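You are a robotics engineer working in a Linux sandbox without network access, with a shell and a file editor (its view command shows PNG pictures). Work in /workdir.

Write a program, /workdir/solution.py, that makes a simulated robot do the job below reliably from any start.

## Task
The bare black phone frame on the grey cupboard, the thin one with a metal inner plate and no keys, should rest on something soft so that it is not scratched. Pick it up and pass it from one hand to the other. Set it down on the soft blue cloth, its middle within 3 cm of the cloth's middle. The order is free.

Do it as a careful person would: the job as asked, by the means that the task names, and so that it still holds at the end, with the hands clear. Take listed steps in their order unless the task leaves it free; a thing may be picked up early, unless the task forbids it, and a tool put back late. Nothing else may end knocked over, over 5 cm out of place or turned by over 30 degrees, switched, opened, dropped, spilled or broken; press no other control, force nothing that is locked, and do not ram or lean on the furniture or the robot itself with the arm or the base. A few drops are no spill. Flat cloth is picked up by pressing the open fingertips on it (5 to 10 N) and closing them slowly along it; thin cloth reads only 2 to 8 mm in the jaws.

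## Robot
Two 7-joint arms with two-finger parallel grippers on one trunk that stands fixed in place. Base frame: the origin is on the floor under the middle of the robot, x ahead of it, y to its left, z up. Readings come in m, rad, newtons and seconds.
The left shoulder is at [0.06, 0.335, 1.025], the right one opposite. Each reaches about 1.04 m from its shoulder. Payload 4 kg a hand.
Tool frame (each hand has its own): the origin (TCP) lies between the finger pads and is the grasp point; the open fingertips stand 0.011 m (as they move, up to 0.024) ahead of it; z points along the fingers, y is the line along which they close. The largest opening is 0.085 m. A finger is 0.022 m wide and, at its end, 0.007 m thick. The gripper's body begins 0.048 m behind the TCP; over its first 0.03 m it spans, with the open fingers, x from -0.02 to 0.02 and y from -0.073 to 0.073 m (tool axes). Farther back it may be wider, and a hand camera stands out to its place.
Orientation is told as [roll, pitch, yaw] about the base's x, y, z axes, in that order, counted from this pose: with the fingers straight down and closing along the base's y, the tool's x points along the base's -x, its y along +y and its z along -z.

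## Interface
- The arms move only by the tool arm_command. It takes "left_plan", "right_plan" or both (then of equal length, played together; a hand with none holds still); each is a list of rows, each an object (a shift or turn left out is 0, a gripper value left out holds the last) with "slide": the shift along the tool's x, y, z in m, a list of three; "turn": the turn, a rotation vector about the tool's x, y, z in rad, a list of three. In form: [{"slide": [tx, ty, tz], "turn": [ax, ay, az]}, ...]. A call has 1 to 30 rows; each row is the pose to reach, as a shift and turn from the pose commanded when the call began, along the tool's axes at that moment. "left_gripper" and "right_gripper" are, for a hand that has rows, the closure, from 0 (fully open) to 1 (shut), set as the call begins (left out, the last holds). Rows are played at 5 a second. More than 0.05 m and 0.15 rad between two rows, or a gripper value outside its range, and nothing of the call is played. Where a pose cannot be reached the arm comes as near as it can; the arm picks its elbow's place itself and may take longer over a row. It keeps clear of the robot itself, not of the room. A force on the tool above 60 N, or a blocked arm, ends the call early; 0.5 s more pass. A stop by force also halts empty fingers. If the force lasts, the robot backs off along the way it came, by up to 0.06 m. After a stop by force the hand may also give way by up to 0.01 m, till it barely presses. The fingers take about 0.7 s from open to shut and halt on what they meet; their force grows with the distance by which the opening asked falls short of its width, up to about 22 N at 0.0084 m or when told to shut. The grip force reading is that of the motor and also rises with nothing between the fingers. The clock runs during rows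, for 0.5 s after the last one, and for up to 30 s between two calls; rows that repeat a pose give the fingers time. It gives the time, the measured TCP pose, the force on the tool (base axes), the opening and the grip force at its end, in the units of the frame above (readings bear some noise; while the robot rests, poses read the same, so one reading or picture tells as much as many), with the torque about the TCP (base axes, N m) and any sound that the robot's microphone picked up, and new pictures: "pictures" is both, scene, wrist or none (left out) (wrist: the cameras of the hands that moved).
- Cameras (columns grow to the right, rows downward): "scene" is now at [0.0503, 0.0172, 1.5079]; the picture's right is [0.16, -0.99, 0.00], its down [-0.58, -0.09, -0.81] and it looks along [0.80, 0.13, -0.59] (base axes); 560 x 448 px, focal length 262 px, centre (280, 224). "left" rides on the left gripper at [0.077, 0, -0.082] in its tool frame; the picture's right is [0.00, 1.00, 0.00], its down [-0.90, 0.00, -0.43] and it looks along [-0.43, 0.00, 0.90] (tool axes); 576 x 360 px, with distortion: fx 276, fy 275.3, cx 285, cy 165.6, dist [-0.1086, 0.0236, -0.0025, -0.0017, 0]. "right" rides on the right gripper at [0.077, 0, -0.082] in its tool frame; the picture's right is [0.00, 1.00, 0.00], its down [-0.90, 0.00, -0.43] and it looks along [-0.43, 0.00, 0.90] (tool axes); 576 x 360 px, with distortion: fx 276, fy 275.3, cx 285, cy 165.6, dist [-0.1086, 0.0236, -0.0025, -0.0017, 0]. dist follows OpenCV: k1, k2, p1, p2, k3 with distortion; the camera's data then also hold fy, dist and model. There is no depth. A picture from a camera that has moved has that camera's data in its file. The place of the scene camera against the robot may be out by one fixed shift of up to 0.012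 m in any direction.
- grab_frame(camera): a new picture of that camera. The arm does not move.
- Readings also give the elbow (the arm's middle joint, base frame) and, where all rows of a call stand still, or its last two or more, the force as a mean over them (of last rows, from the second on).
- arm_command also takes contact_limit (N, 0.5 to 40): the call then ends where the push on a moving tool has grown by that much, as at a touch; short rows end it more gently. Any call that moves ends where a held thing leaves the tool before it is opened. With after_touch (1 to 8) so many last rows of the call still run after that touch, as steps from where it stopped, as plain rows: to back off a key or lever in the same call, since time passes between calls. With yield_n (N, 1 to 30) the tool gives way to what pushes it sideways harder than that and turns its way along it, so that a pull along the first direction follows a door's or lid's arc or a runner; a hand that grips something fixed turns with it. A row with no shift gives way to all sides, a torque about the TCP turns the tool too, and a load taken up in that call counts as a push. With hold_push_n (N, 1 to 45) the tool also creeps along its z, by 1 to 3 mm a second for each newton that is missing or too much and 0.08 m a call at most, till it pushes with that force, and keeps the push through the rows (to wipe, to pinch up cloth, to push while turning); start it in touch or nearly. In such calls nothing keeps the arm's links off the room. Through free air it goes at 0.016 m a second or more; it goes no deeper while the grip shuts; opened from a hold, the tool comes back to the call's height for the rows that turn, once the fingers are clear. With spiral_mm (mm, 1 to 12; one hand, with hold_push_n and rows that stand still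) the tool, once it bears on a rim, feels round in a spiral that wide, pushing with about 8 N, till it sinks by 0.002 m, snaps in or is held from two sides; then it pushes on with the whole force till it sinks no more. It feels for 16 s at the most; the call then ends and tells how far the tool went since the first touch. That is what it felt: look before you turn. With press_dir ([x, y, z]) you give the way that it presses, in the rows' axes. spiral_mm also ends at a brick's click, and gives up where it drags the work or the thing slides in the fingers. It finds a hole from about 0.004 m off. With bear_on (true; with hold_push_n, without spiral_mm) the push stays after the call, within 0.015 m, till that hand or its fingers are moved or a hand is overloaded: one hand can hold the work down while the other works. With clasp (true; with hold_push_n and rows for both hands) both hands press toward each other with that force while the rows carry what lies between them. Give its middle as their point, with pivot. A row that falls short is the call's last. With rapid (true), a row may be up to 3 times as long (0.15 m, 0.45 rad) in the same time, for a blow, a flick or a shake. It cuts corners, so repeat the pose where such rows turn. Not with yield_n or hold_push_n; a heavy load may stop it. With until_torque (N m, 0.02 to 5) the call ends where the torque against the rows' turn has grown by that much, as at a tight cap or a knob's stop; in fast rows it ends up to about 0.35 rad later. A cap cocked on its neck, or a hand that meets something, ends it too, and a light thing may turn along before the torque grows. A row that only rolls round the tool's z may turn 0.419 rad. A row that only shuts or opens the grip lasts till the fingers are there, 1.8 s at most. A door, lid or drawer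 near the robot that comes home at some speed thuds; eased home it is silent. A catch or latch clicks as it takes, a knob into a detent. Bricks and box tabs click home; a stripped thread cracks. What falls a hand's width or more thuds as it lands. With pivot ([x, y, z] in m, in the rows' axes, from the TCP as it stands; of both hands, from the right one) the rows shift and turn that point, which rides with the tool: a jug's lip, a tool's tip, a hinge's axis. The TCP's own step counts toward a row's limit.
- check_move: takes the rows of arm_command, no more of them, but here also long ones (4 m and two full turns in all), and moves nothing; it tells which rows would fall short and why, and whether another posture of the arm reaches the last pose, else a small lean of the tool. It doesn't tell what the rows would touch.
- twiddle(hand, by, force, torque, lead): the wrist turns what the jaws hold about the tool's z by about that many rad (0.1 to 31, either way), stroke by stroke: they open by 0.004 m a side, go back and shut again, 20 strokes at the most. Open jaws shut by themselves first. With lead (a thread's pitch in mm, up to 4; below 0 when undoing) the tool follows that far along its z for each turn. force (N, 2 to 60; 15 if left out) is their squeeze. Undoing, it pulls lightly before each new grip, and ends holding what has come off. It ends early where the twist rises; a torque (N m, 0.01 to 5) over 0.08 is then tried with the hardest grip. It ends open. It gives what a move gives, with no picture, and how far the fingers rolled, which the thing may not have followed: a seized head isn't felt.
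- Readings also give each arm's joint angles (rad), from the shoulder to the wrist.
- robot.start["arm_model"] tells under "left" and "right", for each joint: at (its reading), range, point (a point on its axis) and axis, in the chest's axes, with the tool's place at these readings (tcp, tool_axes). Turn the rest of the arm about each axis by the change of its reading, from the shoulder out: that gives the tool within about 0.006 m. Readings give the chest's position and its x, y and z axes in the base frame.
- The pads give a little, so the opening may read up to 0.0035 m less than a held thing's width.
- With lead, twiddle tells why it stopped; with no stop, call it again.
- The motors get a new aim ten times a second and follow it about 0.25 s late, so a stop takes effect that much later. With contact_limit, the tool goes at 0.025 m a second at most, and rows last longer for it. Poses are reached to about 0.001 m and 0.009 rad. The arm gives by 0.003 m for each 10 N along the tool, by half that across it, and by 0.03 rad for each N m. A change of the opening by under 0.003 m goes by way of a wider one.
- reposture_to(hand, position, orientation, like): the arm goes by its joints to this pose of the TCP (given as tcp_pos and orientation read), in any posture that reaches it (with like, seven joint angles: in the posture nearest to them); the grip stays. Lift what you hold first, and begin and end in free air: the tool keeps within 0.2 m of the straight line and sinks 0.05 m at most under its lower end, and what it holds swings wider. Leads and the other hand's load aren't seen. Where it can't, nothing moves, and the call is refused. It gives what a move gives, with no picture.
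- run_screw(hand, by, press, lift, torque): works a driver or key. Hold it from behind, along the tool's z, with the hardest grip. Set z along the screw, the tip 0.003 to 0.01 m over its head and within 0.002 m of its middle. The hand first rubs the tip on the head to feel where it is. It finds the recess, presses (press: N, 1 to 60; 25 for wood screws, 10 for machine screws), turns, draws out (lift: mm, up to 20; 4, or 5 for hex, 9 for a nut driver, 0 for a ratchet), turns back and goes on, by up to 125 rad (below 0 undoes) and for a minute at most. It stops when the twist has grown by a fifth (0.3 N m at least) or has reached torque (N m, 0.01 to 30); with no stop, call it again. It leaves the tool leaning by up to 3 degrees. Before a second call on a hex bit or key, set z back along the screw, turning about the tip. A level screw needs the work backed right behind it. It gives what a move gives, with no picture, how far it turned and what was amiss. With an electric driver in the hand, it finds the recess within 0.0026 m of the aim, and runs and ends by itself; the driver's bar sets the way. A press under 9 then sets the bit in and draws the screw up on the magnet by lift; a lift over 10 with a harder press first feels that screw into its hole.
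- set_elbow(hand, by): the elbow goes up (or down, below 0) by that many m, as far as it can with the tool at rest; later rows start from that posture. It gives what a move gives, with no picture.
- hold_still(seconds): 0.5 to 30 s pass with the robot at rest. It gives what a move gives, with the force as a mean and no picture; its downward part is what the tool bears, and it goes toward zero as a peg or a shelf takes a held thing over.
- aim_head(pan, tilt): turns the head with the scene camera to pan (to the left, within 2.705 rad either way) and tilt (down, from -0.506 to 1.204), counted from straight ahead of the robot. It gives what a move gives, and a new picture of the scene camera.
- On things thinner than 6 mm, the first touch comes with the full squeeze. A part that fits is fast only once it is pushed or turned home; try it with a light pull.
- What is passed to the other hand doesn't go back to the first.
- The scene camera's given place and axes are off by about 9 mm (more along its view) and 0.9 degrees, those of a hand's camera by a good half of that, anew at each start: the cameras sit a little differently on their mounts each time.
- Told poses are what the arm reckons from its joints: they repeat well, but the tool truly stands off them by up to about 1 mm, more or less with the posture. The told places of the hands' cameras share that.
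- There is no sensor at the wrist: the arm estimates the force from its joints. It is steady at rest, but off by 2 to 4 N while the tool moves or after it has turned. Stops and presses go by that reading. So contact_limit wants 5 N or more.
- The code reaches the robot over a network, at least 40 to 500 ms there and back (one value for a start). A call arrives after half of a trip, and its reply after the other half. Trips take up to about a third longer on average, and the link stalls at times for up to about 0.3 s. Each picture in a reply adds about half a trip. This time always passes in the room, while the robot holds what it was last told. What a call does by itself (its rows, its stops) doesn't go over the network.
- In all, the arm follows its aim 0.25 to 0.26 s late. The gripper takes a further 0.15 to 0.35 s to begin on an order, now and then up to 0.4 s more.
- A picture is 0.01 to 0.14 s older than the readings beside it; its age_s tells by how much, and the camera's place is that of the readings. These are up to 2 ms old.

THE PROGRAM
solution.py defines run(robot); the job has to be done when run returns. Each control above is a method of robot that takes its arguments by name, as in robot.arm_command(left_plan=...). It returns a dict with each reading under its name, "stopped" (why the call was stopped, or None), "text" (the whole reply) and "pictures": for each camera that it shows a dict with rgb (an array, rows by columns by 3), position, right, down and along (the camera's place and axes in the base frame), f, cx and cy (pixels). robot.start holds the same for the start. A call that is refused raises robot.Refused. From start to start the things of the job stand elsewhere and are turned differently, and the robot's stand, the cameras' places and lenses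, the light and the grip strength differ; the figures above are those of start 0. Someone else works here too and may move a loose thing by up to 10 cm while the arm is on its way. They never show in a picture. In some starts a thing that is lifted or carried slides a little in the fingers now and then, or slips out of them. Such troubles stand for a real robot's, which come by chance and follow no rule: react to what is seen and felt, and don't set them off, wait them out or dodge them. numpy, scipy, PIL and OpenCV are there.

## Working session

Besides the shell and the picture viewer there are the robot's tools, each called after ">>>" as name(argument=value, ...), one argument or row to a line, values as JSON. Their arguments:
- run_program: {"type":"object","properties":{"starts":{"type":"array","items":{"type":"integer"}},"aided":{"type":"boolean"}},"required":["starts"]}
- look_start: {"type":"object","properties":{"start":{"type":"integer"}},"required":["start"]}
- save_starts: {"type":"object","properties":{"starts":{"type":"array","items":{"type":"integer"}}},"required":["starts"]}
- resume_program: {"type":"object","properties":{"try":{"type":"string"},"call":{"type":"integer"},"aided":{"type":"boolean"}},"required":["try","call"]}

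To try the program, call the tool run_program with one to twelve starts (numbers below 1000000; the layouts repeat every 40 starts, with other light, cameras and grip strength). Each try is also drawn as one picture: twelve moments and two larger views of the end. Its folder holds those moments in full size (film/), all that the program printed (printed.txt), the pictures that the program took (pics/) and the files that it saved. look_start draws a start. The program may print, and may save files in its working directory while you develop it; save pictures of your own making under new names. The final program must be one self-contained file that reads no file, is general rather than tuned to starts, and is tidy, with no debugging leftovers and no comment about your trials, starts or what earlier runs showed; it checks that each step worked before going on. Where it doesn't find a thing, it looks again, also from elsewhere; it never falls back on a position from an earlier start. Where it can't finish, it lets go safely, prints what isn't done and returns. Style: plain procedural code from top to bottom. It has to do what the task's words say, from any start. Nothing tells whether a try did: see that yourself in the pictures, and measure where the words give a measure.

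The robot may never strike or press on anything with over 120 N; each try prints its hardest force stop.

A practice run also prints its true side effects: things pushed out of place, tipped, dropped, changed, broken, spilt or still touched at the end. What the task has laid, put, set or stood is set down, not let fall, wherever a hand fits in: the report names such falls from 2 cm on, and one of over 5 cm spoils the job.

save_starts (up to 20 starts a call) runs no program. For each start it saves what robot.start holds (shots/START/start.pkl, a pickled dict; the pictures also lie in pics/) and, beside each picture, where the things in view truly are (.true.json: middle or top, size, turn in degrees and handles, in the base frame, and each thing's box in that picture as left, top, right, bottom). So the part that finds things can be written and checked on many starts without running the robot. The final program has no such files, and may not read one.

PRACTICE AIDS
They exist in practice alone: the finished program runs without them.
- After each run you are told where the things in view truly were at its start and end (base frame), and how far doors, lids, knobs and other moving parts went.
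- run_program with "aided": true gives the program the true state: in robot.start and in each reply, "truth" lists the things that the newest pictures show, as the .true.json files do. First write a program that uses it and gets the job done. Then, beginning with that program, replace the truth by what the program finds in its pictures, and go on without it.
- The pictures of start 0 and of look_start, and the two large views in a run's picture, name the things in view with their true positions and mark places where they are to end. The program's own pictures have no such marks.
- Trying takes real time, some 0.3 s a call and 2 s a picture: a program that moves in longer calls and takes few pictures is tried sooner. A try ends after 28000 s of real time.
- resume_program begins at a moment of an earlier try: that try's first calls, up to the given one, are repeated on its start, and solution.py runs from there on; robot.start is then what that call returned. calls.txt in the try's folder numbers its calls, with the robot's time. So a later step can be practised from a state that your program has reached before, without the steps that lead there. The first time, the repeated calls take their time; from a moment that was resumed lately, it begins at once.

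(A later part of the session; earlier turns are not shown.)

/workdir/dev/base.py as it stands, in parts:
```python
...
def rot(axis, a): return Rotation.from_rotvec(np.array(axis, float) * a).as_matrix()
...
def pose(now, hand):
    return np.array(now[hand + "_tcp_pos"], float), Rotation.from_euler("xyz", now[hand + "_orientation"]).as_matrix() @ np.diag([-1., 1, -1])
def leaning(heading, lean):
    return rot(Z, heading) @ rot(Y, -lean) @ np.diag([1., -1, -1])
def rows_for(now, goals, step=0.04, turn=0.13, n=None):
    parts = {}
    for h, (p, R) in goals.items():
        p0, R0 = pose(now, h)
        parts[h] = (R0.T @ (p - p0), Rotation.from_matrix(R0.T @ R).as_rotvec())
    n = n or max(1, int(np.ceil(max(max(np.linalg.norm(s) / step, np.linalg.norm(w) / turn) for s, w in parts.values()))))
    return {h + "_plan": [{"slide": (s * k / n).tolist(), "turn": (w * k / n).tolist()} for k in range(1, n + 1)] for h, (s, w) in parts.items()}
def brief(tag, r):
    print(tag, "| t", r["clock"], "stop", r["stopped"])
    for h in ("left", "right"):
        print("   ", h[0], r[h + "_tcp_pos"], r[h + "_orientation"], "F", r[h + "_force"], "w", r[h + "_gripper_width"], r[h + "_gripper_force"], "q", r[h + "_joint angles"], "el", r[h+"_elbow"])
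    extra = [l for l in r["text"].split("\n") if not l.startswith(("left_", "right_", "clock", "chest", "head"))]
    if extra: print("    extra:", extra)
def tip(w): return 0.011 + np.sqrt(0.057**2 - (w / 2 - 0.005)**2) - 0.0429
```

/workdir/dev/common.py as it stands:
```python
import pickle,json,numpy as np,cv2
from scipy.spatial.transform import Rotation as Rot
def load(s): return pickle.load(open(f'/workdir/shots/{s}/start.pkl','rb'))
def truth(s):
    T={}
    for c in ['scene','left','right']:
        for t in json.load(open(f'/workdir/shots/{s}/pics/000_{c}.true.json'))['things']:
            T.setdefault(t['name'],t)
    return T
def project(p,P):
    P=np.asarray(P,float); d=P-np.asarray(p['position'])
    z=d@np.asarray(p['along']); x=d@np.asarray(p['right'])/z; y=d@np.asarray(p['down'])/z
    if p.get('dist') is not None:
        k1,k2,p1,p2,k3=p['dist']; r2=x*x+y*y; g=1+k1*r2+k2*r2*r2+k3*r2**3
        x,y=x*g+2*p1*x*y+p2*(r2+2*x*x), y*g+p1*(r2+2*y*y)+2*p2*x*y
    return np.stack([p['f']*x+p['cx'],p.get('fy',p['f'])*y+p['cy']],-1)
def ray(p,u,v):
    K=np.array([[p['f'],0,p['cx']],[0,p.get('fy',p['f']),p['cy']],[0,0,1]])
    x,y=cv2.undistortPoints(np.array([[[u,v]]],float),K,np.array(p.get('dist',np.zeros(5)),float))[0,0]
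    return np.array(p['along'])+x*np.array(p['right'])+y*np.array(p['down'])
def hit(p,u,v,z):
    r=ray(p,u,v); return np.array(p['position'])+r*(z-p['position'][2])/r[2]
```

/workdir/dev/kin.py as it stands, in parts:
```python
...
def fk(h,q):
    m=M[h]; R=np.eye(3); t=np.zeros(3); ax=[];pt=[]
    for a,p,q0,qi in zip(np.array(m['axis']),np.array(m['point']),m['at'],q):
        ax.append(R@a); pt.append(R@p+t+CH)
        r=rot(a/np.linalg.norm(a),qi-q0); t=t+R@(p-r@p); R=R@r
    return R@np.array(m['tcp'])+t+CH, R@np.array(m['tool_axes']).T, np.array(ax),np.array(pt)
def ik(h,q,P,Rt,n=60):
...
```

```bash
cd /workdir/dev && cat > k4.py <<'E'
from kin import *
from base import pose,leaning
import sys
np.set_printoptions(precision=2,suppress=True,linewidth=190)
def up(h,q,P,R):
    for i in range(100):
        q,e=ik(h,q,P,R,10); p,_,ax,pt=fk(h,q)
        J=np.r_[np.cross(ax,p-pt).T,ax.T]; n=np.linalg.svd(J)[2][-1]
        g=np.r_[np.cross(ax[:3],pt[3]-pt[:3])[:,2],0,0,0,0]
        q=q+n*(n@g)*2
    return ik(h,q,P,R)
def path(h,q,goals):
    Q=[];out=[]
    for P,R in goals:
        p,R0_,_,_=fk(h,q); w=Rot.from_matrix(R@R0_.T).as_rotvec(); E=[]
        for s in np.linspace(0,1,13)[1:]:
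            q,e=ik(h,q,p+(P-p)*s,Rot.from_rotvec(w*s).as_matrix()@R0_,15); Q.append(q); E.append([*fk(h,q)[3][3],e])
        out.append((q,np.array(E)))
    return out,np.array(Q)
L=np.pi/4
if __name__=='__main__':
  for hd in (25,40):
    RQ={}
    for h,s in (('left',1),('right',-1)):
        RQ[h],e=up(h,np.array([.2,.3,0,2,1.6,-.4,-1.6]),np.array([.56,.2*s,1.03]),leaning(-s*np.radians(hd),L)); print(h,RQ[h],e,fk(h,RQ[h])[3][3])
    for s in (30,25,31,16,7,38,1,4,20):
        T=truth(s); f=np.array(T['phone frame']['centre']); c=np.array(T['wiping cloth']['centre'])
        F=rot([0,1,0],-np.radians(20)); C=c+[0,0,.07]
        g=f+[-.05,0,.02]
        o,Q=path('left',RQ['left'],[(g+[0,0,.1],leaning(0,L)),(g,leaning(0,L)),(g+[0,0,.05],leaning(0,L)),(C+[0,.05,0],F@leaning(-np.pi/2,L)),(C+[-.03,.12,.08],F@leaning(-np.pi/2,L)),(np.array([.56,.2,1.03]),leaning(-np.radians(hd),L))])
        E=np.vstack([x[1] for x in o])
        print(s,'L pick',o[1][0],'hand',o[3][0],'elbow y',E[:,1].min().round(2),E[:,1].max().round(2),'err',E[:,3].max().round(3),'qmax',np.abs(Q).max(0)[[3,4,6]])
        o,Q=path('right',RQ['right'],[(C+[-.02,-.08,.06],F@leaning(np.pi/2,L)),(C+[0,-.05,0],F@leaning(np.pi/2,L)),(c+[-.05,0,.06],leaning(0,L)),(c+[-.05,0,.02],leaning(0,L)),(c+[-.1,0,.15],leaning(0,L))])
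        E=np.vstack([x[1] for x in o])
        print(s,'R hand',o[1][0],'place',o[3][0],'elbow y',E[:,1].min().round(2),E[:,1].max().round(2),'err',E[:,3].max().round(3),'qmax',np.abs(Q).max(0)[[3,4,6]])
E
time python3 k4.py
```

```text
left [ 0.23  0.13  0.12  2.1   2.12 -0.28 -1.91] 2.9535924141320426e-05 [0.12 0.32 1.44]
right [ 0.22  0.13  0.12  2.1   2.12 -0.28 -1.91] 2.9236633244468204e-05 [ 0.12 -0.32  1.44]
30 L pick [ 0.93  1.27  0.99  1.04  2.26 -0.48 -3.29] hand [ 0.23  1.2  -0.39  0.76  2.68 -0.73 -1.43] elbow y 0.01 0.38 err 0.0 qmax [2.09 2.68 3.32]
30 R hand [-0.17  1.08  0.01  0.98  2.19 -1.15 -0.81] place [ 0.62  0.86  0.44  1.78  0.09 -0.19 -0.54] elbow y -0.41 -0.15 err 0.0 qmax [2.07 2.21 1.6 ]
25 L pick [ 0.99  1.23  0.97  1.18  2.22 -0.41 -3.22] hand [ 0.21  1.21 -0.47  0.76  2.79 -0.72 -1.48] elbow y 0.0 0.39 err 0.0 qmax [2.09 2.79 3.26]
25 R hand [-0.17  1.08  0.01  0.98  2.19 -1.15 -0.81] place [ 0.62  0.86  0.44  1.78  0.09 -0.19 -0.54] elbow y -0.41 -0.15 err 0.0 qmax [2.07 2.21 1.6 ]
31 L pick [ 0.39  0.75 -0.18  2.04  2.24  0.58 -2.63] hand [ 0.    1.14 -0.91  1.27  3.48 -0.37 -1.95] elbow y 0.23 0.43 err 0.0 qmax [2.11 3.48 2.65]
31 R hand [-0.21  0.87 -0.01  1.46  2.09 -1.02 -0.54] place [ 0.66  0.74  0.34  2.1  -0.31 -0.4  -0.17] elbow y -0.41 -0.16 err 0.0 qmax [2.16 2.15 1.59]
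16 L pick [ 1.35  1.05  0.94  1.72  2.01 -0.17 -3.03] hand [-0.01  1.15 -0.94  1.27  3.55 -0.38 -2.  ] elbow y -0.03 0.43 err 0.0 qmax [2.1  3.55 3.15]
16 R hand [-0.21  0.87 -0.01  1.46  2.09 -1.02 -0.54] place [ 0.66  0.74  0.34  2.1  -0.31 -0.4  -0.17] elbow y -0.41 -0.16 err 0.0 qmax [2.16 2.15 1.59]
7 L pick [-0.17  0.85 -0.56  1.98  2.34  0.64 -2.29] hand [-0.14  1.14 -0.85  1.2   3.16 -0.52 -1.56] elbow y 0.32 0.46 err 0.0 qmax [2.1  3.16 2.37]
7 R hand [-0.05  0.95 -0.05  1.28  2.11 -0.92 -0.73] place [ 0.95  0.89  0.59  1.79 -0.28 -0.1  -0.42] elbow y -0.36 -0.07 err 0.0 qmax [2.08 2.15 1.62]
38 L pick [ 0.09  0.86 -0.2   1.7   2.22  0.33 -2.3 ] hand [-0.15  1.15 -0.87  1.19  3.21 -0.52 -1.59] elbow y 0.19 0.47 err 0.0 qmax [2.08 3.21 2.4 ]
38 R hand [-0.05  0.95 -0.05  1.28  2.11 -0.92 -0.73] place [ 0.95  0.89  0.59  1.79 -0.28 -0.1  -0.42] elbow y -0.36 -0.07 err 0.0 qmax [2.08 2.15 1.62]
1 L pick [ 0.34  0.89  0.09  1.58  2.09  0.17 -2.35] hand [ 0.06  1.21 -0.66  0.86  2.98 -0.69 -1.5 ] elbow y 0.14 0.42 err 0.0 qmax [2.08 2.98 2.53]
1 R hand [-0.1   1.06 -0.01  1.02  2.18 -1.08 -0.84] place [ 0.75  0.9   0.51  1.72  0.03 -0.11 -0.59] elbow y -0.38 -0.11 err 0.0 qmax [2.07 2.2  1.61]
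4 L pick [ 1.26  1.1   0.96  1.58  2.08 -0.24 -3.1 ] hand [ 0.06  1.2  -0.85  1.04  3.31 -0.52 -1.77] elbow y -0.03 0.42 err 0.0 qmax [2.09 3.31 3.19]
4 R hand [-0.19  0.96 -0.    1.24  2.14 -1.07 -0.67] place [ 0.66  0.8   0.41  1.95 -0.13 -0.29 -0.33] elbow y -0.41 -0.15 err 0.0 qmax [2.08 2.18 1.59]
20 L pick [-0.09  0.84 -0.48  1.93  2.31  0.58 -2.32] hand [-0.21  1.1  -0.91  1.42  3.27 -0.38 -1.66] elbow y 0.32 0.48 err 0.0 qmax [2.1  3.27 2.45]
20 R hand [-0.06  0.86 -0.07  1.5   2.03 -0.85 -0.6 ] place [ 1.01  0.84  0.56  1.93 -0.54 -0.19 -0.19] elbow y -0.36 -0.07 err 0.0 qmax [2.09 2.09 1.61]
left [ 0.04  0.19  0.08  2.02  2.04 -0.58 -1.55] 1.4375330492552349e-05 [0.14 0.33 1.44]
right [ 0.04  0.19  0.08  2.02  2.04 -0.58 -1.55] 1.4364286143408759e-05 [ 0.14 -0.33  1.44]
30 L pick [ 0.93  1.28  1.01  1.04  2.22 -0.49 -3.27] hand [ 0.25  1.19 -0.31  0.76  2.58 -0.75 -1.39] elbow y 0.01 0.38 err 0.0 qmax [2.01 2.58 3.3 ]
30 R hand [-0.17  1.08  0.01  0.98  2.19 -1.15 -0.81] place [ 0.62  0.86  0.44  1.78  0.09 -0.19 -0.55] elbow y -0.41 -0.15 err 0.0 qmax [1.98 2.21 1.41]
25 L pick [ 1.    1.24  1.    1.18  2.17 -0.43 -3.19] hand [ 0.23  1.2  -0.38  0.76  2.67 -0.73 -1.43] elbow y -0.0 0.39 err 0.0 qmax [2.01 2.67 3.24]
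25 R hand [-0.17  1.08  0.01  0.98  2.19 -1.15 -0.81] place [ 0.62  0.86  0.44  1.78  0.09 -0.19 -0.55] elbow y -0.41 -0.15 err 0.0 qmax [1.98 2.21 1.41]
31 L pick [ 1.06  0.89  0.82  2.07  0.42 -0.34 -1.13] hand [ 0.73  1.01  0.64  1.31  1.5  -1.   -0.84] elbow y 0.05 0.33 err 0.0 qmax [2.1  1.99 1.57]
31 R hand [-0.21  0.87 -0.01  1.46  2.1  -1.01 -0.54] place [ 0.66  0.74  0.33  2.1  -0.31 -0.4  -0.16] elbow y -0.41 -0.16 err 0.0 qmax [2.16 2.15 1.4 ]
16 L pick [ 1.02  0.87  0.35  1.7   1.41  0.3  -2.18] hand [ 0.    1.14 -0.91  1.27  3.48 -0.37 -1.95] elbow y 0.06 0.47 err 0.0 qmax [2.06 3.48 2.5 ]
16 R hand [-0.21  0.87 -0.01  1.46  2.1  -1.01 -0.54] place [ 0.66  0.74  0.33  2.1  -0.31 -0.4  -0.16] elbow y -0.41 -0.16 err 0.0 qmax [2.16 2.15 1.4 ]
7 L pick [ 0.67  0.85  0.68  2.02  0.54 -0.45 -0.97] hand [ 0.46  1.01  0.5   1.23  1.65 -1.05 -0.79] elbow y 0.14 0.33 err 0.0 qmax [2.05 1.99 1.55]
7 R hand [-0.05  0.95 -0.05  1.28  2.11 -0.92 -0.73] place [ 0.95  0.89  0.59  1.79 -0.28 -0.1  -0.42] elbow y -0.36 -0.07 err 0.0 qmax [1.99 2.15 1.42]
38 L pick [ 0.07  0.87 -0.23  1.7   2.2   0.35 -2.27] hand [-0.15  1.15 -0.86  1.19  3.19 -0.52 -1.57] elbow y 0.19 0.48 err 0.0 qmax [2.01 3.19 2.27]
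38 R hand [-0.05  0.95 -0.05  1.28  2.11 -0.92 -0.73] place [ 0.95  0.89  0.59  1.79 -0.28 -0.1  -0.42] elbow y -0.36 -0.07 err 0.0 qmax [1.99 2.15 1.42]
1 L pick [ 0.32  0.89  0.05  1.58  2.06  0.19 -2.3 ] hand [ 0.07  1.2  -0.63  0.86  2.94 -0.69 -1.48] elbow y 0.14 0.43 err 0.0 qmax [2.01 2.94 2.5 ]
1 R hand [-0.1   1.06 -0.    1.02  2.18 -1.08 -0.84] place [ 0.75  0.9   0.51  1.72  0.03 -0.11 -0.59] elbow y -0.38 -0.11 err 0.0 qmax [1.98 2.2  1.42]
4 L pick [ 1.29  1.14  1.03  1.58  1.95 -0.29 -3.  ] hand [ 0.08  1.17 -0.76  1.05  3.16 -0.51 -1.67] elbow y -0.04 0.45 err 0.0 qmax [2.04 3.16 3.12]
4 R hand [-0.19  0.96 -0.    1.24  2.14 -1.07 -0.67] place [ 0.66  0.8   0.41  1.95 -0.14 -0.29 -0.33] elbow y -0.41 -0.15 err 0.0 qmax [2.02 2.18 1.4 ]
20 L pick [ 0.7   0.87  0.7   1.96  0.6  -0.42 -1.06] hand [ 0.56  0.94  0.58  1.45  1.55 -1.07 -0.65] elbow y 0.13 0.33 err 0.0 qmax [2.04 1.99 1.56]
20 R hand [-0.06  0.86 -0.07  1.5   2.03 -0.85 -0.6 ] place [ 1.01  0.84  0.56  1.93 -0.54 -0.19 -0.18] elbow y -0.36 -0.07 err 0.0 qmax [2.03 2.09 1.41]
real	0m3.204s
user	0m2.843s
sys	0m0.173s
```

```bash
cd /workdir/dev && cat > k5.py <<'E'
from k4 import *
rng=np.random.default_rng(0)
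LIM=np.array([3.05,2.2,3.05,2.53,3.05,2.04,3.05])
for h,sg in (('left',1),('right',-1)):
 for seed in ([1.12,.26,.73,1.99,.58,.28,-.99],[1.3,.4,1.0,2.0,.0,.2,-.5]):
  q0,e=ik(h,seed,np.array([.58,.17*sg,1.03]),leaning(0,L)); print(h,'ready',q0,fk(h,q0)[3][3])
  bad=0;R=[]
  for s in range(40):
   for k in range(3):
    T=truth(s); f=np.array(T['phone frame']['centre']); c=np.array(T['wiping cloth']['centre']); hd=0
    if sg<0: f=c+[.02,.05,0]
    if k: f=f+np.r_[rng.uniform(-.04,.02),rng.uniform(-.1,.1),0]; hd=rng.uniform(-.5,.5)
    F=rot([0,1,0],-np.radians(20)); C=c+[0,0,.07]
    g=f+[-.05*np.cos(hd),-.05*np.sin(hd),.02]
    o,Q=path(h,q0,[(g+[0,0,.1],leaning(hd,L)),(g,leaning(hd,L)),(g+[0,0,.05],leaning(hd,L)),(C+[0,.05*sg,0],F@leaning(-sg*np.pi/2,L)),(C+[-.03,.12*sg,.08],F@leaning(-sg*np.pi/2,L))])
    E=np.vstack([x[1] for x in o]); m=(LIM-np.abs(Q).max(0)).min()
    R.append([E[:,1].min(),E[:,1].max(),E[:,3].max(),m])
    if m<.05 or E[:,3].max()>.002 or np.abs(E[:,1]).max()>.47: bad+=1; (bad<6) and print('  ',s,k,f,round(hd,2),'pick',o[1][0],'hand',o[3][0],np.round(R[-1],2))
  R=np.array(R); print('bad',bad,'of',len(R),R.min(0),R.max(0))
E
time python3 k5.py
```

```text
left ready [ 1.08  0.24  0.72  2.01  0.59  0.26 -0.95] [0.12 0.24 1.43]
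   0 1 [0.77 0.08 0.8 ] -0.46 pick [ 0.25  0.85 -0.03  1.71  0.53 -0.22 -0.38] hand [-0.15  1.41 -1.41  1.12  1.02  0.7   0.93] [0.24 0.47 0.   0.53]
   1 2 [0.85 0.25 0.8 ] -0.5 pick [-0.44  1.06 -0.68  1.44  0.61  0.12  0.17] hand [-0.06  1.42 -1.33  0.85  0.79  0.78  1.19] [0.25 0.5  0.   0.53]
   3 1 [0.72 0.09 0.8 ] -0.47 pick [ 0.33  0.78  0.09  1.9   0.54 -0.37 -0.41] hand [-0.26  1.46 -1.5   1.19  1.09  0.76  0.94] [0.24 0.51 0.   0.52]
   6 0 [0.84 0.15 0.8 ] 0 pick [ 0.56  0.94  0.4   1.53  0.35 -0.03 -0.8 ] hand [-0.17  1.49 -1.54  0.92  1.02  0.87  1.13] [0.15 0.48 0.   0.55]
   6 2 [0.82 0.17 0.8 ] -0.18 pick [ 0.34  0.87  0.19  1.65  0.43 -0.17 -0.55] hand [-0.17  1.48 -1.52  0.92  0.99  0.86  1.14] [0.23 0.48 0.   0.54]
bad 18 of 120 [-0.02  0.21  0.    0.32] [0.25 0.52 0.   0.58]
left ready [ 1.31  0.3   1.04  2.02  0.06  0.22 -0.44] [0.1  0.21 1.42]
   0 0 [0.77 0.12 0.8 ] 0 pick [ 0.73  0.89  0.48  1.72 -0.14 -0.11 -0.4 ] hand [-0.15  1.41 -1.4   1.12  1.    0.69  0.94] [0.11 0.47 0.   0.53]
   0 2 [0.76 0.19 0.8 ] 0.1 pick [ 0.71  0.87  0.52  1.81 -0.15 -0.15 -0.44] hand [-0.15  1.44 -1.46  1.12  1.08  0.73  0.91] [0.12 0.47 0.   0.52]
   1 1 [0.83 0.26 0.8 ] -0.43 pick [-0.41  0.99 -0.56  1.55  0.18  0.02  0.5 ] hand [-0.04  1.35 -1.13  0.85  0.52  0.72  1.3 ] [0.22 0.48 0.   0.52]
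   3 0 [0.74 0.1  0.8 ] 0 pick [ 0.84  0.88  0.54  1.79 -0.15 -0.13 -0.47] hand [-0.26  1.45 -1.49  1.19  1.08  0.75  0.95] [0.09 0.51 0.   0.52]
   3 2 [0.72 0.16 0.8 ] -0.27 pick [ 0.24  0.76  0.02  1.98  0.12 -0.38 -0.09] hand [-0.26  1.41 -1.42  1.19  0.99  0.71  0.99] [0.21 0.51 0.   0.51]
bad 44 of 120 [-0.06  0.26  0.    0.4 ] [0.22 0.54 0.   0.58]
right ready [ 1.08  0.24  0.72  2.01  0.59  0.26 -0.95] [ 0.12 -0.24  1.43]
   2 2 [ 0.73 -0.06  0.8 ] 0.49 pick [ 0.38  0.8   0.09  1.84  0.53 -0.33 -0.43] hand [-0.61  1.52 -1.63  1.24  1.01  0.97  1.23] [-0.62 -0.22  0.    0.52]
   4 2 [ 0.76 -0.04  0.8 ] 0.46 pick [ 0.38  0.85  0.05  1.7   0.51 -0.22 -0.44] hand [-0.67  1.53 -1.64  1.21  0.96  1.03  1.33] [-0.64 -0.22  0.    0.53]
   5 2 [ 0.74 -0.17  0.8 ] 0.43 pick [ 0.03  0.79 -0.1   1.88  0.6  -0.33 -0.28] hand [-0.67  1.54 -1.65  1.21  0.98  1.04  1.32] [-0.64 -0.24  0.    0.51]
   8 1 [ 0.75 -0.08  0.8 ] 0.5 pick [ 0.25  0.82 -0.04  1.78  0.56 -0.27 -0.36] hand [-0.61  1.51 -1.61  1.24  0.98  0.95  1.24] [-0.62 -0.24  0.    0.52]
   18 1 [ 0.76 -0.06  0.8 ] 0.43 pick [ 0.4   0.84  0.1   1.74  0.5  -0.25 -0.47] hand [-0.43  1.52 -1.61  1.    0.97  0.99  1.3 ] [-0.57 -0.21  0.    0.53]
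bad 7 of 120 [-0.64 -0.24  0.    0.3 ] [-0.22  0.02  0.    0.57]
right ready [ 1.31  0.3   1.04  2.02  0.06  0.22 -0.44] [ 0.1  -0.21  1.42]
   0 2 [ 0.73 -0.14  0.8 ] 0.26 pick [ 0.35  0.77  0.09  1.94  0.08 -0.35 -0.13] hand [-0.61  1.51 -1.6   1.24  0.97  0.95  1.25] [-0.62 -0.21  0.    0.51]
   1 0 [ 0.79 -0.07  0.8 ] 0 pick [ 0.82  0.96  0.55  1.56 -0.18  0.02 -0.46] hand [-0.5   1.5  -1.58  0.99  0.88  1.03  1.4 ] [-0.59 -0.08  0.    0.54]
   1 1 [ 0.81 -0.15  0.8 ] 0.02 pick [ 0.59  0.9   0.38  1.64 -0.13 -0.1  -0.31] hand [-0.5   1.5  -1.56  0.99  0.86  1.02  1.4 ] [-0.59 -0.15  0.    0.53]
   1 2 [ 0.78 -0.01  0.8 ] -0.04 pick [ 0.99  1.03  0.69  1.47 -0.22  0.15 -0.61] hand [-0.5   1.52 -1.6   0.99  0.91  1.04  1.38] [-0.59 -0.03  0.    0.54]
   2 1 [ 0.75 -0.06  0.8 ] 0.48 pick [ 0.21  0.84 -0.16  1.77  0.13 -0.23  0.08] hand [-0.61  1.42 -1.45  1.24  0.78  0.86  1.34] [-0.62 -0.21  0.    0.52]
bad 67 of 120 [-0.65 -0.21  0.    0.33] [-0.34  0.06  0.    0.56]
real	0m22.908s
user	0m22.212s
sys	0m0.172s
```

```bash
cd /workdir/dev && cat > plan.py <<'E'
SIDE = {"left": 1, "right": -1}
def rot(axis, a): return cv2.Rodrigues(np.asarray(axis, float) * a)[0]
def turn_between(R0, R1): return Rotation.from_matrix(R1 @ R0.T).as_rotvec()
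def between(a, b, share):
    return a[0] + (b[0] - a[0]) * share, rot(turn_between(a[1], b[1]), share) @ a[1]
def arm_shape(robot, hand, joints):
    model = robot.start["arm_model"][hand]
    R, t = np.array(robot.start["chest axes"], float).T, np.array(robot.start["chest position"], float)
    axes, points = [], []
    for axis, point, at, q in zip(model["axis"], np.array(model["point"]), model["at"], joints):
        axes.append(R @ axis); points.append(R @ point + t)
        R = R @ rot(axis, q - at); t = points[-1] - R @ point
    return (R @ model["tcp"] + t, R @ np.array(model["tool_axes"]).T), np.array(axes), np.array(points)
def solve(robot, hand, joints, goal, rounds):
    joints = np.array(joints, float)
    for _ in range(rounds):
        (p, R), axes, points = arm_shape(robot, hand, joints)
        error = np.r_[goal[0] - p, 0.3 * turn_between(R, goal[1])]
        if np.linalg.norm(error) < 3e-4: break
        J = np.r_[np.cross(axes, p - points).T, 0.3 * axes.T]
        step = J.T @ np.linalg.solve(J @ J.T + 1e-4 * np.eye(6), error)
        joints += step / max(1, np.abs(step).max() / 0.4)
    return joints, np.linalg.norm(error), points
def strain(robot, hand, joints, route):
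    low, high = np.array(robot.start["arm_model"][hand]["range"]).T
    here, worst = arm_shape(robot, hand, joints)[0], 0
    for goal in route:
        n = 1 + int(max(np.linalg.norm(goal[0] - here[0]) / 0.04, np.linalg.norm(turn_between(here[1], goal[1])) / 0.1))
        for k in range(1, n + 1):
            joints, error, points = solve(robot, hand, joints, between(here, goal, k / n), 6)
            shoulder, elbow, wrist = points[[1, 3, 5]]
            out = np.cross(Z, wrist - shoulder); out = SIDE[hand] * (elbow - shoulder) @ out / np.linalg.norm(out)
            margin = min((joints - low).min(), (high - joints).min())
            worst = max(worst, error / 0.002, out / 0.06, 2 - margin / 0.15, (0.05 - SIDE[hand] * elbow[1]) / 0.12, (wrist[2] + 0.06 - elbow[2]) / 0.06)
        here = goal
    return worst
def best_posture(robot, hand, now, route):
    present = np.array(now[hand + "_joint angles"]); found = []
    for swivel in (0.0, 0.4, 0.8, 1.2):
        for roll in (0.0, 1.0, 2.0):
            q, error, _ = solve(robot, hand, [0.2 + 0.7 * swivel, 0.8, swivel, 1.6, roll, -0.3, -0.4 - 0.7 * roll], route[0], 40)
            if error < 0.001: found.append((max(strain(robot, hand, q, route), 0.5) + 0.03 * np.abs(q - present).max(), q))
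    return min(found, key=lambda f: f[0]) if found else (np.inf, None)
E
cat > k6.py <<'E'
import time,types
from common import load,truth
exec(open('base.py').read()); exec(open('plan.py').read())
np.set_printoptions(precision=2,suppress=True,linewidth=190)
L=np.pi/4; rng=np.random.default_rng(0)
for h,sg in (('left',1),('right',-1)):
  for s in range(0,40,2):
    robot=types.SimpleNamespace(start=load(s)); k=s%4
    T=truth(s); f=np.array(T['phone frame']['centre']); c=np.array(T['wiping cloth']['centre']); hd=0
    if sg<0: f=c+[.02,.05,0]
    if k: f=f+np.r_[rng.uniform(-.04,.02),rng.uniform(-.1,.1),0]; hd=rng.uniform(-.5,.5)
    F=rot([0,1,0],-np.radians(20)); C=c+[0,0,.07]
    g=f+[-.05*np.cos(hd),-.05*np.sin(hd),.02]
    route=[(g+[0,0,.1],leaning(hd,L)),(g,leaning(hd,L)),(g+[0,0,.05],leaning(hd,L)),(C+[0,.05*sg,0],F@leaning(-sg*np.pi/2,L)),(C+[-.03,.12*sg,.08],F@leaning(-sg*np.pi/2,L))]
    t=time.time(); now={h+'_joint angles':[1.08,.24,.72,2.01,.59,.26,-.95]}
    cost,q=best_posture(robot,h,now,route); print(h,s,f,round(hd,2),round(cost,2),q,arm_shape(robot,h,q)[2][3],'direct',round(strain(robot,h,now[h+'_joint angles'],route),2),round(time.time()-t,2))
E
python3 k6.py
```

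```text
left 0 [0.77 0.12 0.8 ] 0 0.51 [ 0.65  0.68  0.34  1.67  0.82  0.15 -1.23] [0.27 0.17 1.35] direct 0.02 0.31
left 2 [0.81 0.11 0.8 ] -0.46 0.53 [ 0.59  0.79  0.68  1.57  1.57 -0.59 -1.67] [0.31 0.17 1.32] direct 3.47 0.3
left 4 [ 0.72 -0.03  0.8 ] 0 0.52 [ 0.91  0.74  0.28  1.51  0.85  0.43 -1.45] [0.24 0.11 1.33] direct 0.27 0.29
left 6 [0.8  0.22 0.8 ] 0.41 0.52 [ 0.65  0.77  0.39  1.47  0.68  0.47 -1.39] [0.3  0.16 1.32] direct 0.01 0.35
left 8 [0.78 0.06 0.8 ] 0 0.52 [ 0.67  0.74  0.23  1.5   0.82  0.31 -1.27] [0.29 0.16 1.33] direct 0.35 0.3
left 10 [0.77 0.11 0.8 ] 0.04 0.51 [ 0.68  0.68  0.31  1.65  0.92  0.23 -1.39] [0.27 0.17 1.35] direct 0.02 0.28
left 12 [0.83 0.05 0.8 ] 0 0.52 [ 0.59  0.81  0.16  1.34  0.71  0.38 -1.11] [0.32 0.16 1.31] direct 3.4 0.27
left 14 [0.81 0.15 0.8 ] -0.5 0.53 [ 0.45  0.77  0.6   1.56  1.61 -0.64 -1.57] [0.33 0.21 1.32] direct 3.44 0.27
left 16 [ 0.67 -0.02  0.8 ] 0 0.51 [ 1.2   0.74  0.66  1.66  0.42  0.29 -1.18] [0.17 0.07 1.33] direct 0.38 0.29
left 18 [0.81 0.1  0.8 ] 0.23 0.52 [ 0.8   0.85  0.49  1.34  0.41  0.46 -1.12] [0.29 0.11 1.3 ] direct 0.49 0.3
left 20 [0.74 0.23 0.8 ] 0 0.51 [ 0.63  0.6   0.57  1.91  1.05 -0.14 -1.36] [0.26 0.19 1.37] direct 0.01 0.28
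left 22 [0.69 0.19 0.8 ] 0.04 0.51 [ 0.85  0.56  0.66  2.02  0.36 -0.08 -0.81] [0.21 0.16 1.38] direct 0.01 0.28
left 24 [0.83 0.19 0.8 ] 0 0.52 [ 0.31  0.71  0.07  1.55  0.91  0.18 -1.11] [0.32 0.25 1.34] direct 1.48 0.3
left 26 [0.76 0.07 0.8 ] -0.47 0.53 [ 0.74  0.73  0.71  1.72  1.46 -0.52 -1.58] [0.27 0.15 1.34] direct 3.33 0.24
left 28 [0.77 0.12 0.8 ] 0 0.51 [ 0.66  0.68  0.34  1.67  0.81  0.16 -1.23] [0.27 0.17 1.35] direct 0.08 0.29
left 30 [0.84 0.02 0.8 ] 0.15 2.37 [ 0.97  1.07  0.94  1.1  -0.45  0.59 -0.51] [0.28 0.03 1.22] direct 2.81 0.32
left 32 [0.83 0.18 0.8 ] 0 0.52 [ 0.33  0.72  0.07  1.53  0.89  0.21 -1.12] [0.33 0.24 1.34] direct 3.18 0.32
left 34 [0.73 0.16 0.8 ] 0.5 0.52 [ 0.91  0.78  0.55  1.51  0.55  0.59 -1.49] [0.25 0.1  1.32] direct 0.18 0.36
left 36 [0.77 0.05 0.8 ] 0 0.51 [ 0.7   0.73  0.24  1.53  0.85  0.32 -1.32] [0.28 0.15 1.34] direct 0.01 0.3
left 38 [0.83 0.26 0.8 ] 0.15 0.52 [ 0.35  0.71  0.23  1.58  0.76  0.18 -1.09] [0.32 0.24 1.34] direct 0.37 0.31
right 0 [ 0.74 -0.07  0.8 ] 0 0.51 [ 0.84  0.69  0.45  1.67  0.67  0.19 -1.2 ] [ 0.24 -0.13  1.35] direct 0.01 0.3
right 2 [ 0.75 -0.1   0.8 ] -0.36 0.52 [ 0.9   0.79  0.45  1.45  0.62  0.59 -1.48] [ 0.25 -0.1   1.32] direct 0.23 0.32
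right 4 [ 0.74 -0.12  0.8 ] 0 0.51 [ 0.77  0.65  0.48  1.76  0.71  0.09 -1.17] [ 0.25 -0.15  1.36] direct 0.01 0.29
right 6 [ 0.8  -0.02  0.8 ] -0.19 0.52 [ 0.89  0.9   0.48  1.22  0.38  0.56 -1.14] [ 0.27 -0.08  1.28] direct 0.13 0.3
right 8 [ 0.74 -0.07  0.8 ] 0 0.51 [ 0.84  0.69  0.46  1.67  0.67  0.19 -1.2 ] [ 0.24 -0.13  1.35] direct 0.01 0.3
right 10 [0.73 0.   0.8 ] 0.43 0.52 [ 0.47  0.65 -0.01  1.68  0.96  0.04 -0.99] [ 0.29 -0.22  1.36] direct 1.63 0.25
right 12 [ 0.74 -0.12  0.8 ] 0 0.51 [ 0.77  0.65  0.48  1.76  0.71  0.09 -1.17] [ 0.25 -0.15  1.36] direct 0.01 0.3
right 14 [ 0.73 -0.06  0.8 ] -0.18 0.52 [ 0.93  0.73  0.43  1.58  0.74  0.43 -1.47] [ 0.23 -0.11  1.34] direct 0.23 0.38
right 16 [ 0.69 -0.12  0.8 ] 0 0.51 [ 0.97  0.62  0.67  1.92  0.54  0.01 -1.07] [ 0.2  -0.13  1.37] direct 0.01 0.4
right 18 [ 0.79 -0.06  0.8 ] -0.11 0.52 [ 0.83  0.81  0.46  1.42  0.44  0.38 -1.08] [ 0.27 -0.11  1.31] direct 0.02 0.31
right 20 [ 0.69 -0.02  0.8 ] 0 0.51 [ 1.09  0.7   0.62  1.72  0.5   0.22 -1.18] [ 0.19 -0.09  1.34] direct 0.24 0.3
right 22 [ 0.76 -0.13  0.8 ] 0.12 0.51 [ 0.58  0.63  0.32  1.76  0.69  0.01 -0.96] [ 0.27 -0.2   1.36] direct 0.01 0.28
right 24 [ 0.74 -0.02  0.8 ] 0 0.51 [ 0.82  0.72  0.31  1.56  0.83  0.34 -1.37] [ 0.25 -0.13  1.34] direct 0.08 0.3
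right 26 [0.76 0.04 0.8 ] 0.29 0.52 [ 0.66  0.74  0.12  1.49  0.75  0.21 -1.  ] [ 0.29 -0.16  1.33] direct 3.62 0.28
right 28 [ 0.79 -0.02  0.8 ] 0 0.52 [ 0.77  0.8   0.34  1.4   0.55  0.35 -1.07] [ 0.28 -0.12  1.32] direct 0.81 0.29
right 30 [ 0.77 -0.05  0.8 ] -0.44 0.53 [ 1.02  0.98  0.7   1.15  0.19  0.77 -1.24] [ 0.25 -0.03  1.26] direct 0.32 0.35
right 32 [ 0.79 -0.07  0.8 ] 0 0.52 [ 0.7   0.75  0.33  1.5   0.59  0.26 -1.05] [ 0.29 -0.15  1.33] direct 0.4 0.28
right 34 [ 0.72 -0.14  0.8 ] -0.05 0.51 [ 0.87  0.64  0.6   1.84  0.59  0.06 -1.12] [ 0.23 -0.14  1.36] direct 0.01 0.28
right 36 [ 0.69 -0.07  0.8 ] 0 0.51 [ 1.04  0.66  0.65  1.83  0.51  0.11 -1.12] [ 0.2  -0.11  1.36] direct 0.13 0.28
right 38 [ 0.75 -0.08  0.8 ] -0.45 0.52 [ 1.06  0.93  0.76  1.3   0.16  0.68 -1.22] [ 0.23 -0.04  1.27] direct 0.3 0.33
```

```bash
cd /workdir/dev && cat > k7.py <<'E'
import time,types,sys
from common import load,truth
exec(open('base.py').read()); exec(open('plan.py').read())
np.set_printoptions(precision=2,suppress=True,linewidth=190)
L=np.pi/4
for variant in ('none','tiltlift','tiltmid','tiltlift30'):
 rng=np.random.default_rng(0)
 for h,sg in (('left',1),('right',-1)):
  D=[]
  for s in range(0,40):
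   for k in range(2):
    robot=types.SimpleNamespace(start=load(s))
    T=truth(s); f=np.array(T['phone frame']['centre']); c=np.array(T['wiping cloth']['centre']); hd=0
    if sg<0: f=c+[.02,.05,0]
    if k: f=f+np.r_[rng.uniform(-.04,.02),rng.uniform(-.1,.1),0]; hd=rng.uniform(-.5,.5)
    F=rot([0,1,0],-np.radians(20)); C=c+[0,0,.07]
    g=f+[-.05*np.cos(hd),-.05*np.sin(hd),.02]
    route=[(g+[0,0,.1],leaning(hd,L)),(g,leaning(hd,L)),(g+[0,0,.05],leaning(hd,L))]
    if variant=='tiltlift': route+=[(g+[0,0,.05],F@leaning(hd,L))]
    if variant=='tiltlift30': route+=[(g+[0,0,.05],rot([0,1,0],-np.radians(30))@leaning(hd,L))]
    if variant=='tiltmid': route+=[(np.r_[C[0]-.04,g[1],C[2]],F@leaning(hd,L))]
    route+=[(C+[0,.05*sg,0],F@leaning(-sg*np.pi/2,L)),(C+[-.03,.12*sg,.08],F@leaning(-sg*np.pi/2,L))]
    D.append(strain(robot,h,[1.08,.24,.72,2.01,.59,.26,-.95],route))
  D=np.array(D).reshape(-1,2); print(variant,h,(D>1).sum(0),np.sort(D[:,0])[-6:],np.sort(D[:,1])[-6:])
E
python3 k7.py
```

```text
none left [11 15] [2.97 3.18 3.18 3.26 3.28 3.4 ] [3.05 3.13 3.4  3.52 3.55 3.63]
none right [0 9] [0.41 0.81 0.81 0.82 0.82 0.83] [3.49 3.59 3.78 3.95 3.97 4.04]
tiltlift left [2 8] [0.93 0.97 0.99 1.   1.   1.04] [1.09 1.29 1.35 1.55 1.73 3.09]
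tiltlift right [29 21] [2.25 2.25 2.26 2.28 2.28 2.29] [3.1  3.15 3.22 3.24 3.42 3.68]
tiltmid left [1 9] [0.94 0.97 0.98 0.98 0.99 1.03] [1.22 1.29 1.35 1.36 1.55 1.73]
tiltmid right [29 22] [2.3  2.3  2.31 2.33 2.33 2.34] [3.01 3.15 3.29 3.35 3.52 3.62]
tiltlift30 left [15 23] [1.17 1.4  1.5  1.55 1.55 1.72] [2.36 2.37 2.42 2.54 2.62 2.71]
tiltlift30 right [40 30] [4.12 4.12 4.12 4.13 4.14 4.14] [4.16 4.23 4.33 4.8  4.9  4.91]
```

```bash
cd /workdir/dev && python3 - <<'E'
s=open('base.py').read()
i=s.index('def brief'); j=s.index('def tip')
s=s[:i]+'''def brief(tag, r, hands=("left","right")):
    print(tag, "| t", r["clock"], "stop", r["stopped"])
    for h in hands:
        print("   ", h[0], r[h + "_tcp_pos"], r[h + "_orientation"], "F", r[h + "_force"], "w", r[h + "_gripper_width"], r[h + "_gripper_force"], "q", np.round(r[h + "_joint angles"],2).tolist(), "el", np.round(r[h+"_elbow"],2).tolist())
    extra = [l for l in r["text"].split("\\n") if not l.startswith(("left", "right", "clock", "chest", "head","stop","hardest"))]
    if extra: print("    extra:", extra)
'''+s[j:]
open('base.py','w').write(s)
E
cat base.py plan.py > ../solution.py; cat >> ../solution.py <<'E'
def run(robot):
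    now = robot.start
    log = []
    def keep(tag, hands):
        brief(tag, now, hands); log.append((tag, now)); pickle.dump(log, open("log.pkl", "wb"))
    def go(tag, goals, step=0.04, turn=0.13, n=None, **kw):
        nonlocal now
        now = robot.arm_command(**rows_for(now, goals, step, turn, n), **kw); keep(tag, list(goals))
    def repost(tag, h, goal, q):
        nonlocal now
        print("like", np.round(q, 2))
        now = robot.reposture_to(hand=h, position=goal[0].tolist(), orientation=Rotation.from_matrix(goal[1] @ np.diag([-1., 1, -1])).as_euler("xyz").tolist(), like=list(map(float, q))); keep(tag, [h])
    def true(name):
        for _, r in log[::-1]:
            for t in r.get("truth", []):
                if t["name"] == name: return t
    L = np.radians(45); lowt = np.array([-.011, 0, tip(.068)])
    def grasp(c, F, deep=0.):
        R = F @ leaning(0, L); return c + F @ [-.05, 0, -.003 - deep] - R @ lowt, R
    def frame():
        t = true("phone frame"); return np.array(t["centre"]), rot(Z, np.radians(t["yaw"] + 90))
    up = lambda g, z: (g[0] + [0, 0, z], g[1])
    go("in", {h: (np.array([.42, .22 * s, 1.05]), pose(now, h)[1]) for h, s in SIDE.items()})
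    repost("lookL", "left", (np.array([.58, .17, 1.03]), leaning(0, L)), [1.08, .24, .72, 2.01, .59, .26, -.95])
    repost("lookR", "right", (np.array([.56, -.24, 1.03]), leaning(np.radians(40), L)), [0.0, .2, .08, 2.02, 2.04, -.58, -1.5])
    go("look", {h: pose(now, h) for h in SIDE}, pictures="both")
    c = np.array(true("wiping cloth")["centre"])
    F = rot(Y, -np.radians(18)) @ rot(Z, -np.pi / 2); C = c + [0, 0, .05]
    GL = grasp(C, F); GR = grasp(C, F @ rot(Z, np.pi), .003)
    g = grasp(*frame())
    route = [up(g, .1), g, up(g, .04), GL]
    if strain(robot, "left", now["left_joint angles"], route) > .8:
        cost, q = best_posture(robot, "left", now, route); repost("rehover", "left", route[0], q)
    go("hover", {"left": up(g, .1)}, pictures="wrist")
    for k in range(4):
        g = grasp(*frame())
        go("near", {"left": up(g, .02)}, left_gripper=1 - .077 / .085, pictures="wrist")
        if np.linalg.norm(grasp(*frame())[0] - g[0]) < .002: break
    go("near2", {"left": up(g, .007)})
    go("touch", {"left": up(g, -.01)}, step=.001, contact_limit=5, pictures="wrist")
    p, R = pose(now, "left")
    print("low corner", p + R @ [-.011, 0, tip(now["left_gripper_width"])], true("phone frame"))
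    go("close", {"left": up(pose(now, "left"), .0015)}, n=1)
    go("close", {"left": pose(now, "left")}, n=1, left_gripper=1, pictures="wrist")
    go("lift", {"left": up(pose(now, "left"), .04)}, step=.01, pictures="wrist")
    print(true("phone frame"))
    if now["left_gripper_width"] < .06: return
    go("carry", {"left": GL}, step=.025, turn=.1, pictures="wrist")
    print(true("phone frame"), "planned", C)
    if now["left_gripper_width"] < .06: return
    n = F[:, 2]
    go("rpre", {"right": (GR[0] + .06 * n, GR[1])}, pictures="both")
    go("rnear", {"right": (GR[0] + .022 * n, GR[1])}, step=.02, pictures="both")
    go("rin", {"right": GR}, step=.005, contact_limit=6, pictures="wrist")
    go("rclose", {"right": pose(now, "right")}, n=1, right_gripper=1, pictures="wrist")
    if now["right_gripper_width"] < .06: return
    go("lopen", {"left": pose(now, "left")}, n=1, left_gripper=0, pictures="wrist")
    go("laway", {"left": (GL[0] + F @ [-.04, 0, .07], GL[1])}, step=.02, pictures="both")
    print(true("phone frame"))
    go("laway2", {"left": (np.array([.56, .22, 1.03]), leaning(np.radians(-40), L))}, pictures="wrist")
    P = grasp(np.array(true("wiping cloth")["centre"]) + [0, 0, .003], np.eye(3))
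    go("over", {"right": up(P, .04)}, step=.025, turn=.1, pictures="both")
    P = grasp(np.array(true("wiping cloth")["centre"]) + [0, 0, .003], np.eye(3))
    go("over2", {"right": up(P, .01)}, step=.01, pictures="wrist")
    go("down", {"right": up(P, -.012)}, step=.001, contact_limit=5, pictures="wrist")
    p, R = pose(now, "right")
    print("low corner", p + R @ lowt, true("phone frame"))
    go("ropen", {"right": pose(now, "right")}, n=1, right_gripper=.08, pictures="wrist")
    go("up", {"right": (p + [-.02, 0, .1], R)}, step=.02, pictures="both")
    print(true("phone frame"))
E
```

```text
(no output)
```

>>> run_program(
  starts=[0],
  aided=true,
)

```text
start 0: the program ran to its end; ended at 43 s after 13 calls; force stops 0; side effects: none; picture: runs/005_start0/film.png
truly, at the start (base frame, m): phone frame middle [0.772, 0.123, 0.803], turned -90.0 degrees; wiping cloth middle [0.724, -0.123, 0.803], its own corners [[0.65, -0.054, 0.805], [0.656, -0.191, 0.803], [0.793, -0.19, 0.803], [0.787, -0.052, 0.803]], 100% lying open; steel dish middle [0.73, -0.29, 0.818], turned -90.0 degrees; flat battery middle [0.75, 0.21, 0.802], turned -94.0 degrees; new battery middle [0.75, 0.3, 0.802], turned -84.0 degrees
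truly, at the end (base frame, m): phone frame middle [0.778, 0.045, 0.803], turned -90.0 degrees; wiping cloth middle [0.724, -0.123, 0.803], its own corners [[0.65, -0.054, 0.805], [0.656, -0.191, 0.803], [0.793, -0.19, 0.803], [0.787, -0.052, 0.803]], 100% lying open; flat battery middle [0.75, 0.21, 0.802], turned -94.0 degrees; battery charger middle [0.89, -0.06, 0.813], turned -90.0 degrees; rubber spacer middle [0.965, 0.062, 0.811], turned -42.0 degrees; picks drawer middle [0.969, 0.076, 0.87], slid to 0.0 (shut 0.0, open 0.113); odds drawer middle [0.969, 0.076, 0.818], slid to -0.0 (shut 0.0, open 0.113); sockets drawer middle [0.969, 0.076, 0.922], slid to -0.0 (shut 0.0, open 0.113); new battery middle [0.75, 0.3, 0.802], turned -84.0 degrees; shields drawer middle [0.969, 0.076, 0.974], slid to -0.0 (shut 0.0, open 0.113); lenses drawer middle [0.969, 0.165, 0.87], slid to -0.0 (shut 0.0, open 0.113); clips drawer middle [0.969, 0.165, 0.818], slid to 0.0 (shut 0.0, open 0.113); antennas drawer middle [0.969, 0.165, 0.922], slid to -0.0 (shut 0.0, open 0.113); steel dish middle [0.73, -0.29, 0.818], turned -90.0 degrees; flex strips drawer middle [0.969, 0.165, 0.974], slid to 0.0 (shut 0.0, open 0.113); buzzers drawer middle [0.969, 0.076, 1.026], slid to 0.0 (shut 0.0, open 0.113)
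truly, parts that move: speakers drawer slides from 0 (shut) to 113 (open) mm: -0 at the start, -0 to -0 on the way, -0 at the end; flex strips drawer slides from 0 (shut) to 113 (open) mm: 0 at the start, 0 to 0 on the way, 0 at the end; sim trays drawer slides from 0 (shut) to 113 (open) mm: 0 at the start, 0 to 0 on the way, 0 at the end; buzzers drawer slides from 0 (shut) to 113 (open) mm: 0 at the start, 0 to 0 on the way, 0 at the end; ports drawer slides from 0 (shut) to 113 (open) mm: 0 at the start, 0 to 0 on the way, 0 at the end; antennas drawer slides from 0 (shut) to 113 (open) mm: -0 at the start, -0 to -0 on the way, -0 at the end; shields drawer slides from 0 (shut) to 113 (open) mm: -0 at the start, -0 to -0 on the way, -0 at the end; mics drawer slides from 0 (shut) to 113 (open) mm: 0 at the start, 0 to 0 on the way, 0 at the end
4]
look | t 26.0 stop None
    l [0.58, 0.17, 1.0296] [0.0, 0.782, 3.14] F [0.5, 1.4, 4.5] w 0.0851 0.0 q [1.07, 0.24, 0.72, 2.01, 0.56, 0.26, -0.92] el [0.12, 0.24, 1.43]
    r [0.56, -0.2397, 1.0303] [0.002, 0.786, -2.442] F [-8.6, -1.7, -1.5] w 0.0851 0.0 q [-0.07, 0.2, 0.1, 2.01, 2.05, -0.67, -1.47] el [0.14, -0.34, 1.44]
hover | t 28.2 stop None
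    l [0.7183, 0.1235, 0.9205] [-0.007, 0.787, 3.138] F [0.5, 2.1, 5.5] w 0.0851 0.0 q [0.74, 0.7, 0.47, 1.68, 0.4, 0.11, -0.86] el [0.26, 0.15, 1.35]
near | t 29.7 stop None
    l [0.718, 0.1222, 0.8412] [0.007, 0.791, -3.136] F [-1.3, 1.9, 2.6] w 0.0773 0.1 q [0.79, 0.86, 0.56, 1.74, 0.34, -0.1, -0.91] el [0.29, 0.11, 1.29]
near | t 31.0 stop None
    l [0.7227, 0.0699, 0.8379] [-0.004, 0.779, -3.142] F [1.2, 1.3, 3.7] w 0.0773 0.1 q [0.86, 0.91, 0.56, 1.62, 0.29, 0.03, -0.93] el [0.28, 0.08, 1.28]
near | t 32.3 stop None
    l [0.7256, 0.0461, 0.8408] [-0.002, 0.785, 3.138] F [1.9, 2.1, 3.4] w 0.0773 0.2 q [0.89, 0.93, 0.56, 1.57, 0.27, 0.07, -0.94] el [0.28, 0.07, 1.27]
near2 | t 33.4 stop None
    l [0.7263, 0.0457, 0.8275] [0.0, 0.787, 3.14] F [2.2, 0.9, 4.3] w 0.0773 0.1 q [0.89, 0.96, 0.57, 1.57, 0.26, 0.05, -0.95] el [0.28, 0.06, 1.26]
touch | t 37.4 stop stopped in row 17 (left hand): the force on the tool changed by as much as was asked; the commanded pose now lies on the row's line, as far along as the tool got
    l [0.7258, 0.0459, 0.8169] [-0.002, 0.786, 3.138] F [-1.6, 0.7, 0.2] w 0.0775 0.1 q [0.9, 0.98, 0.58, 1.57, 0.25, 0.03, -0.95] el [0.28, 0.06, 1.26]
low corner [0.72795612 0.04592032 0.79919956] {'name': 'phone frame', 'centre': [0.78, 0.046, 0.803], 'size': [0.068, 0.14, 0.006], 'yaw': -90.0, 'tilt': 0, 'foot_top_z': [0.8, 0.806]}
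close | t 38.5 stop None
    l [0.7253, 0.0462, 0.818] [0.011, 0.787, -3.137] F [-1.9, 1.7, -1.4] w 0.0773 0.0 q [0.9, 0.97, 0.58, 1.57, 0.25, 0.02, -0.95] el [0.28, 0.06, 1.26]
close | t 40.4 stop None
    l [0.7257, 0.046, 0.8194] [0.009, 0.789, -3.136] F [-0.8, 2.1, 1.2] w 0.0681 21.9 q [0.9, 0.97, 0.58, 1.57, 0.25, 0.02, -0.95] el [0.28, 0.06, 1.26]
lift | t 43.0 stop stopped in row 5 (left hand): the held thing left the tool; the commanded pose is now the measured one
    l [0.7254, 0.0459, 0.8585] [0.009, 0.789, -3.136] F [-2.2, 0.2, -1.5] w 0.0 17.1 q [0.88, 0.89, 0.56, 1.57, 0.26, 0.1, -0.92] el [0.27, 0.08, 1.29]
{'name': 'phone frame', 'centre': [0.778, 0.045, 0.803], 'size': [0.068, 0.14, 0.006], 'yaw': -90.0, 'tilt': 0, 'foot_top_z': [0.8, 0.806]}
```

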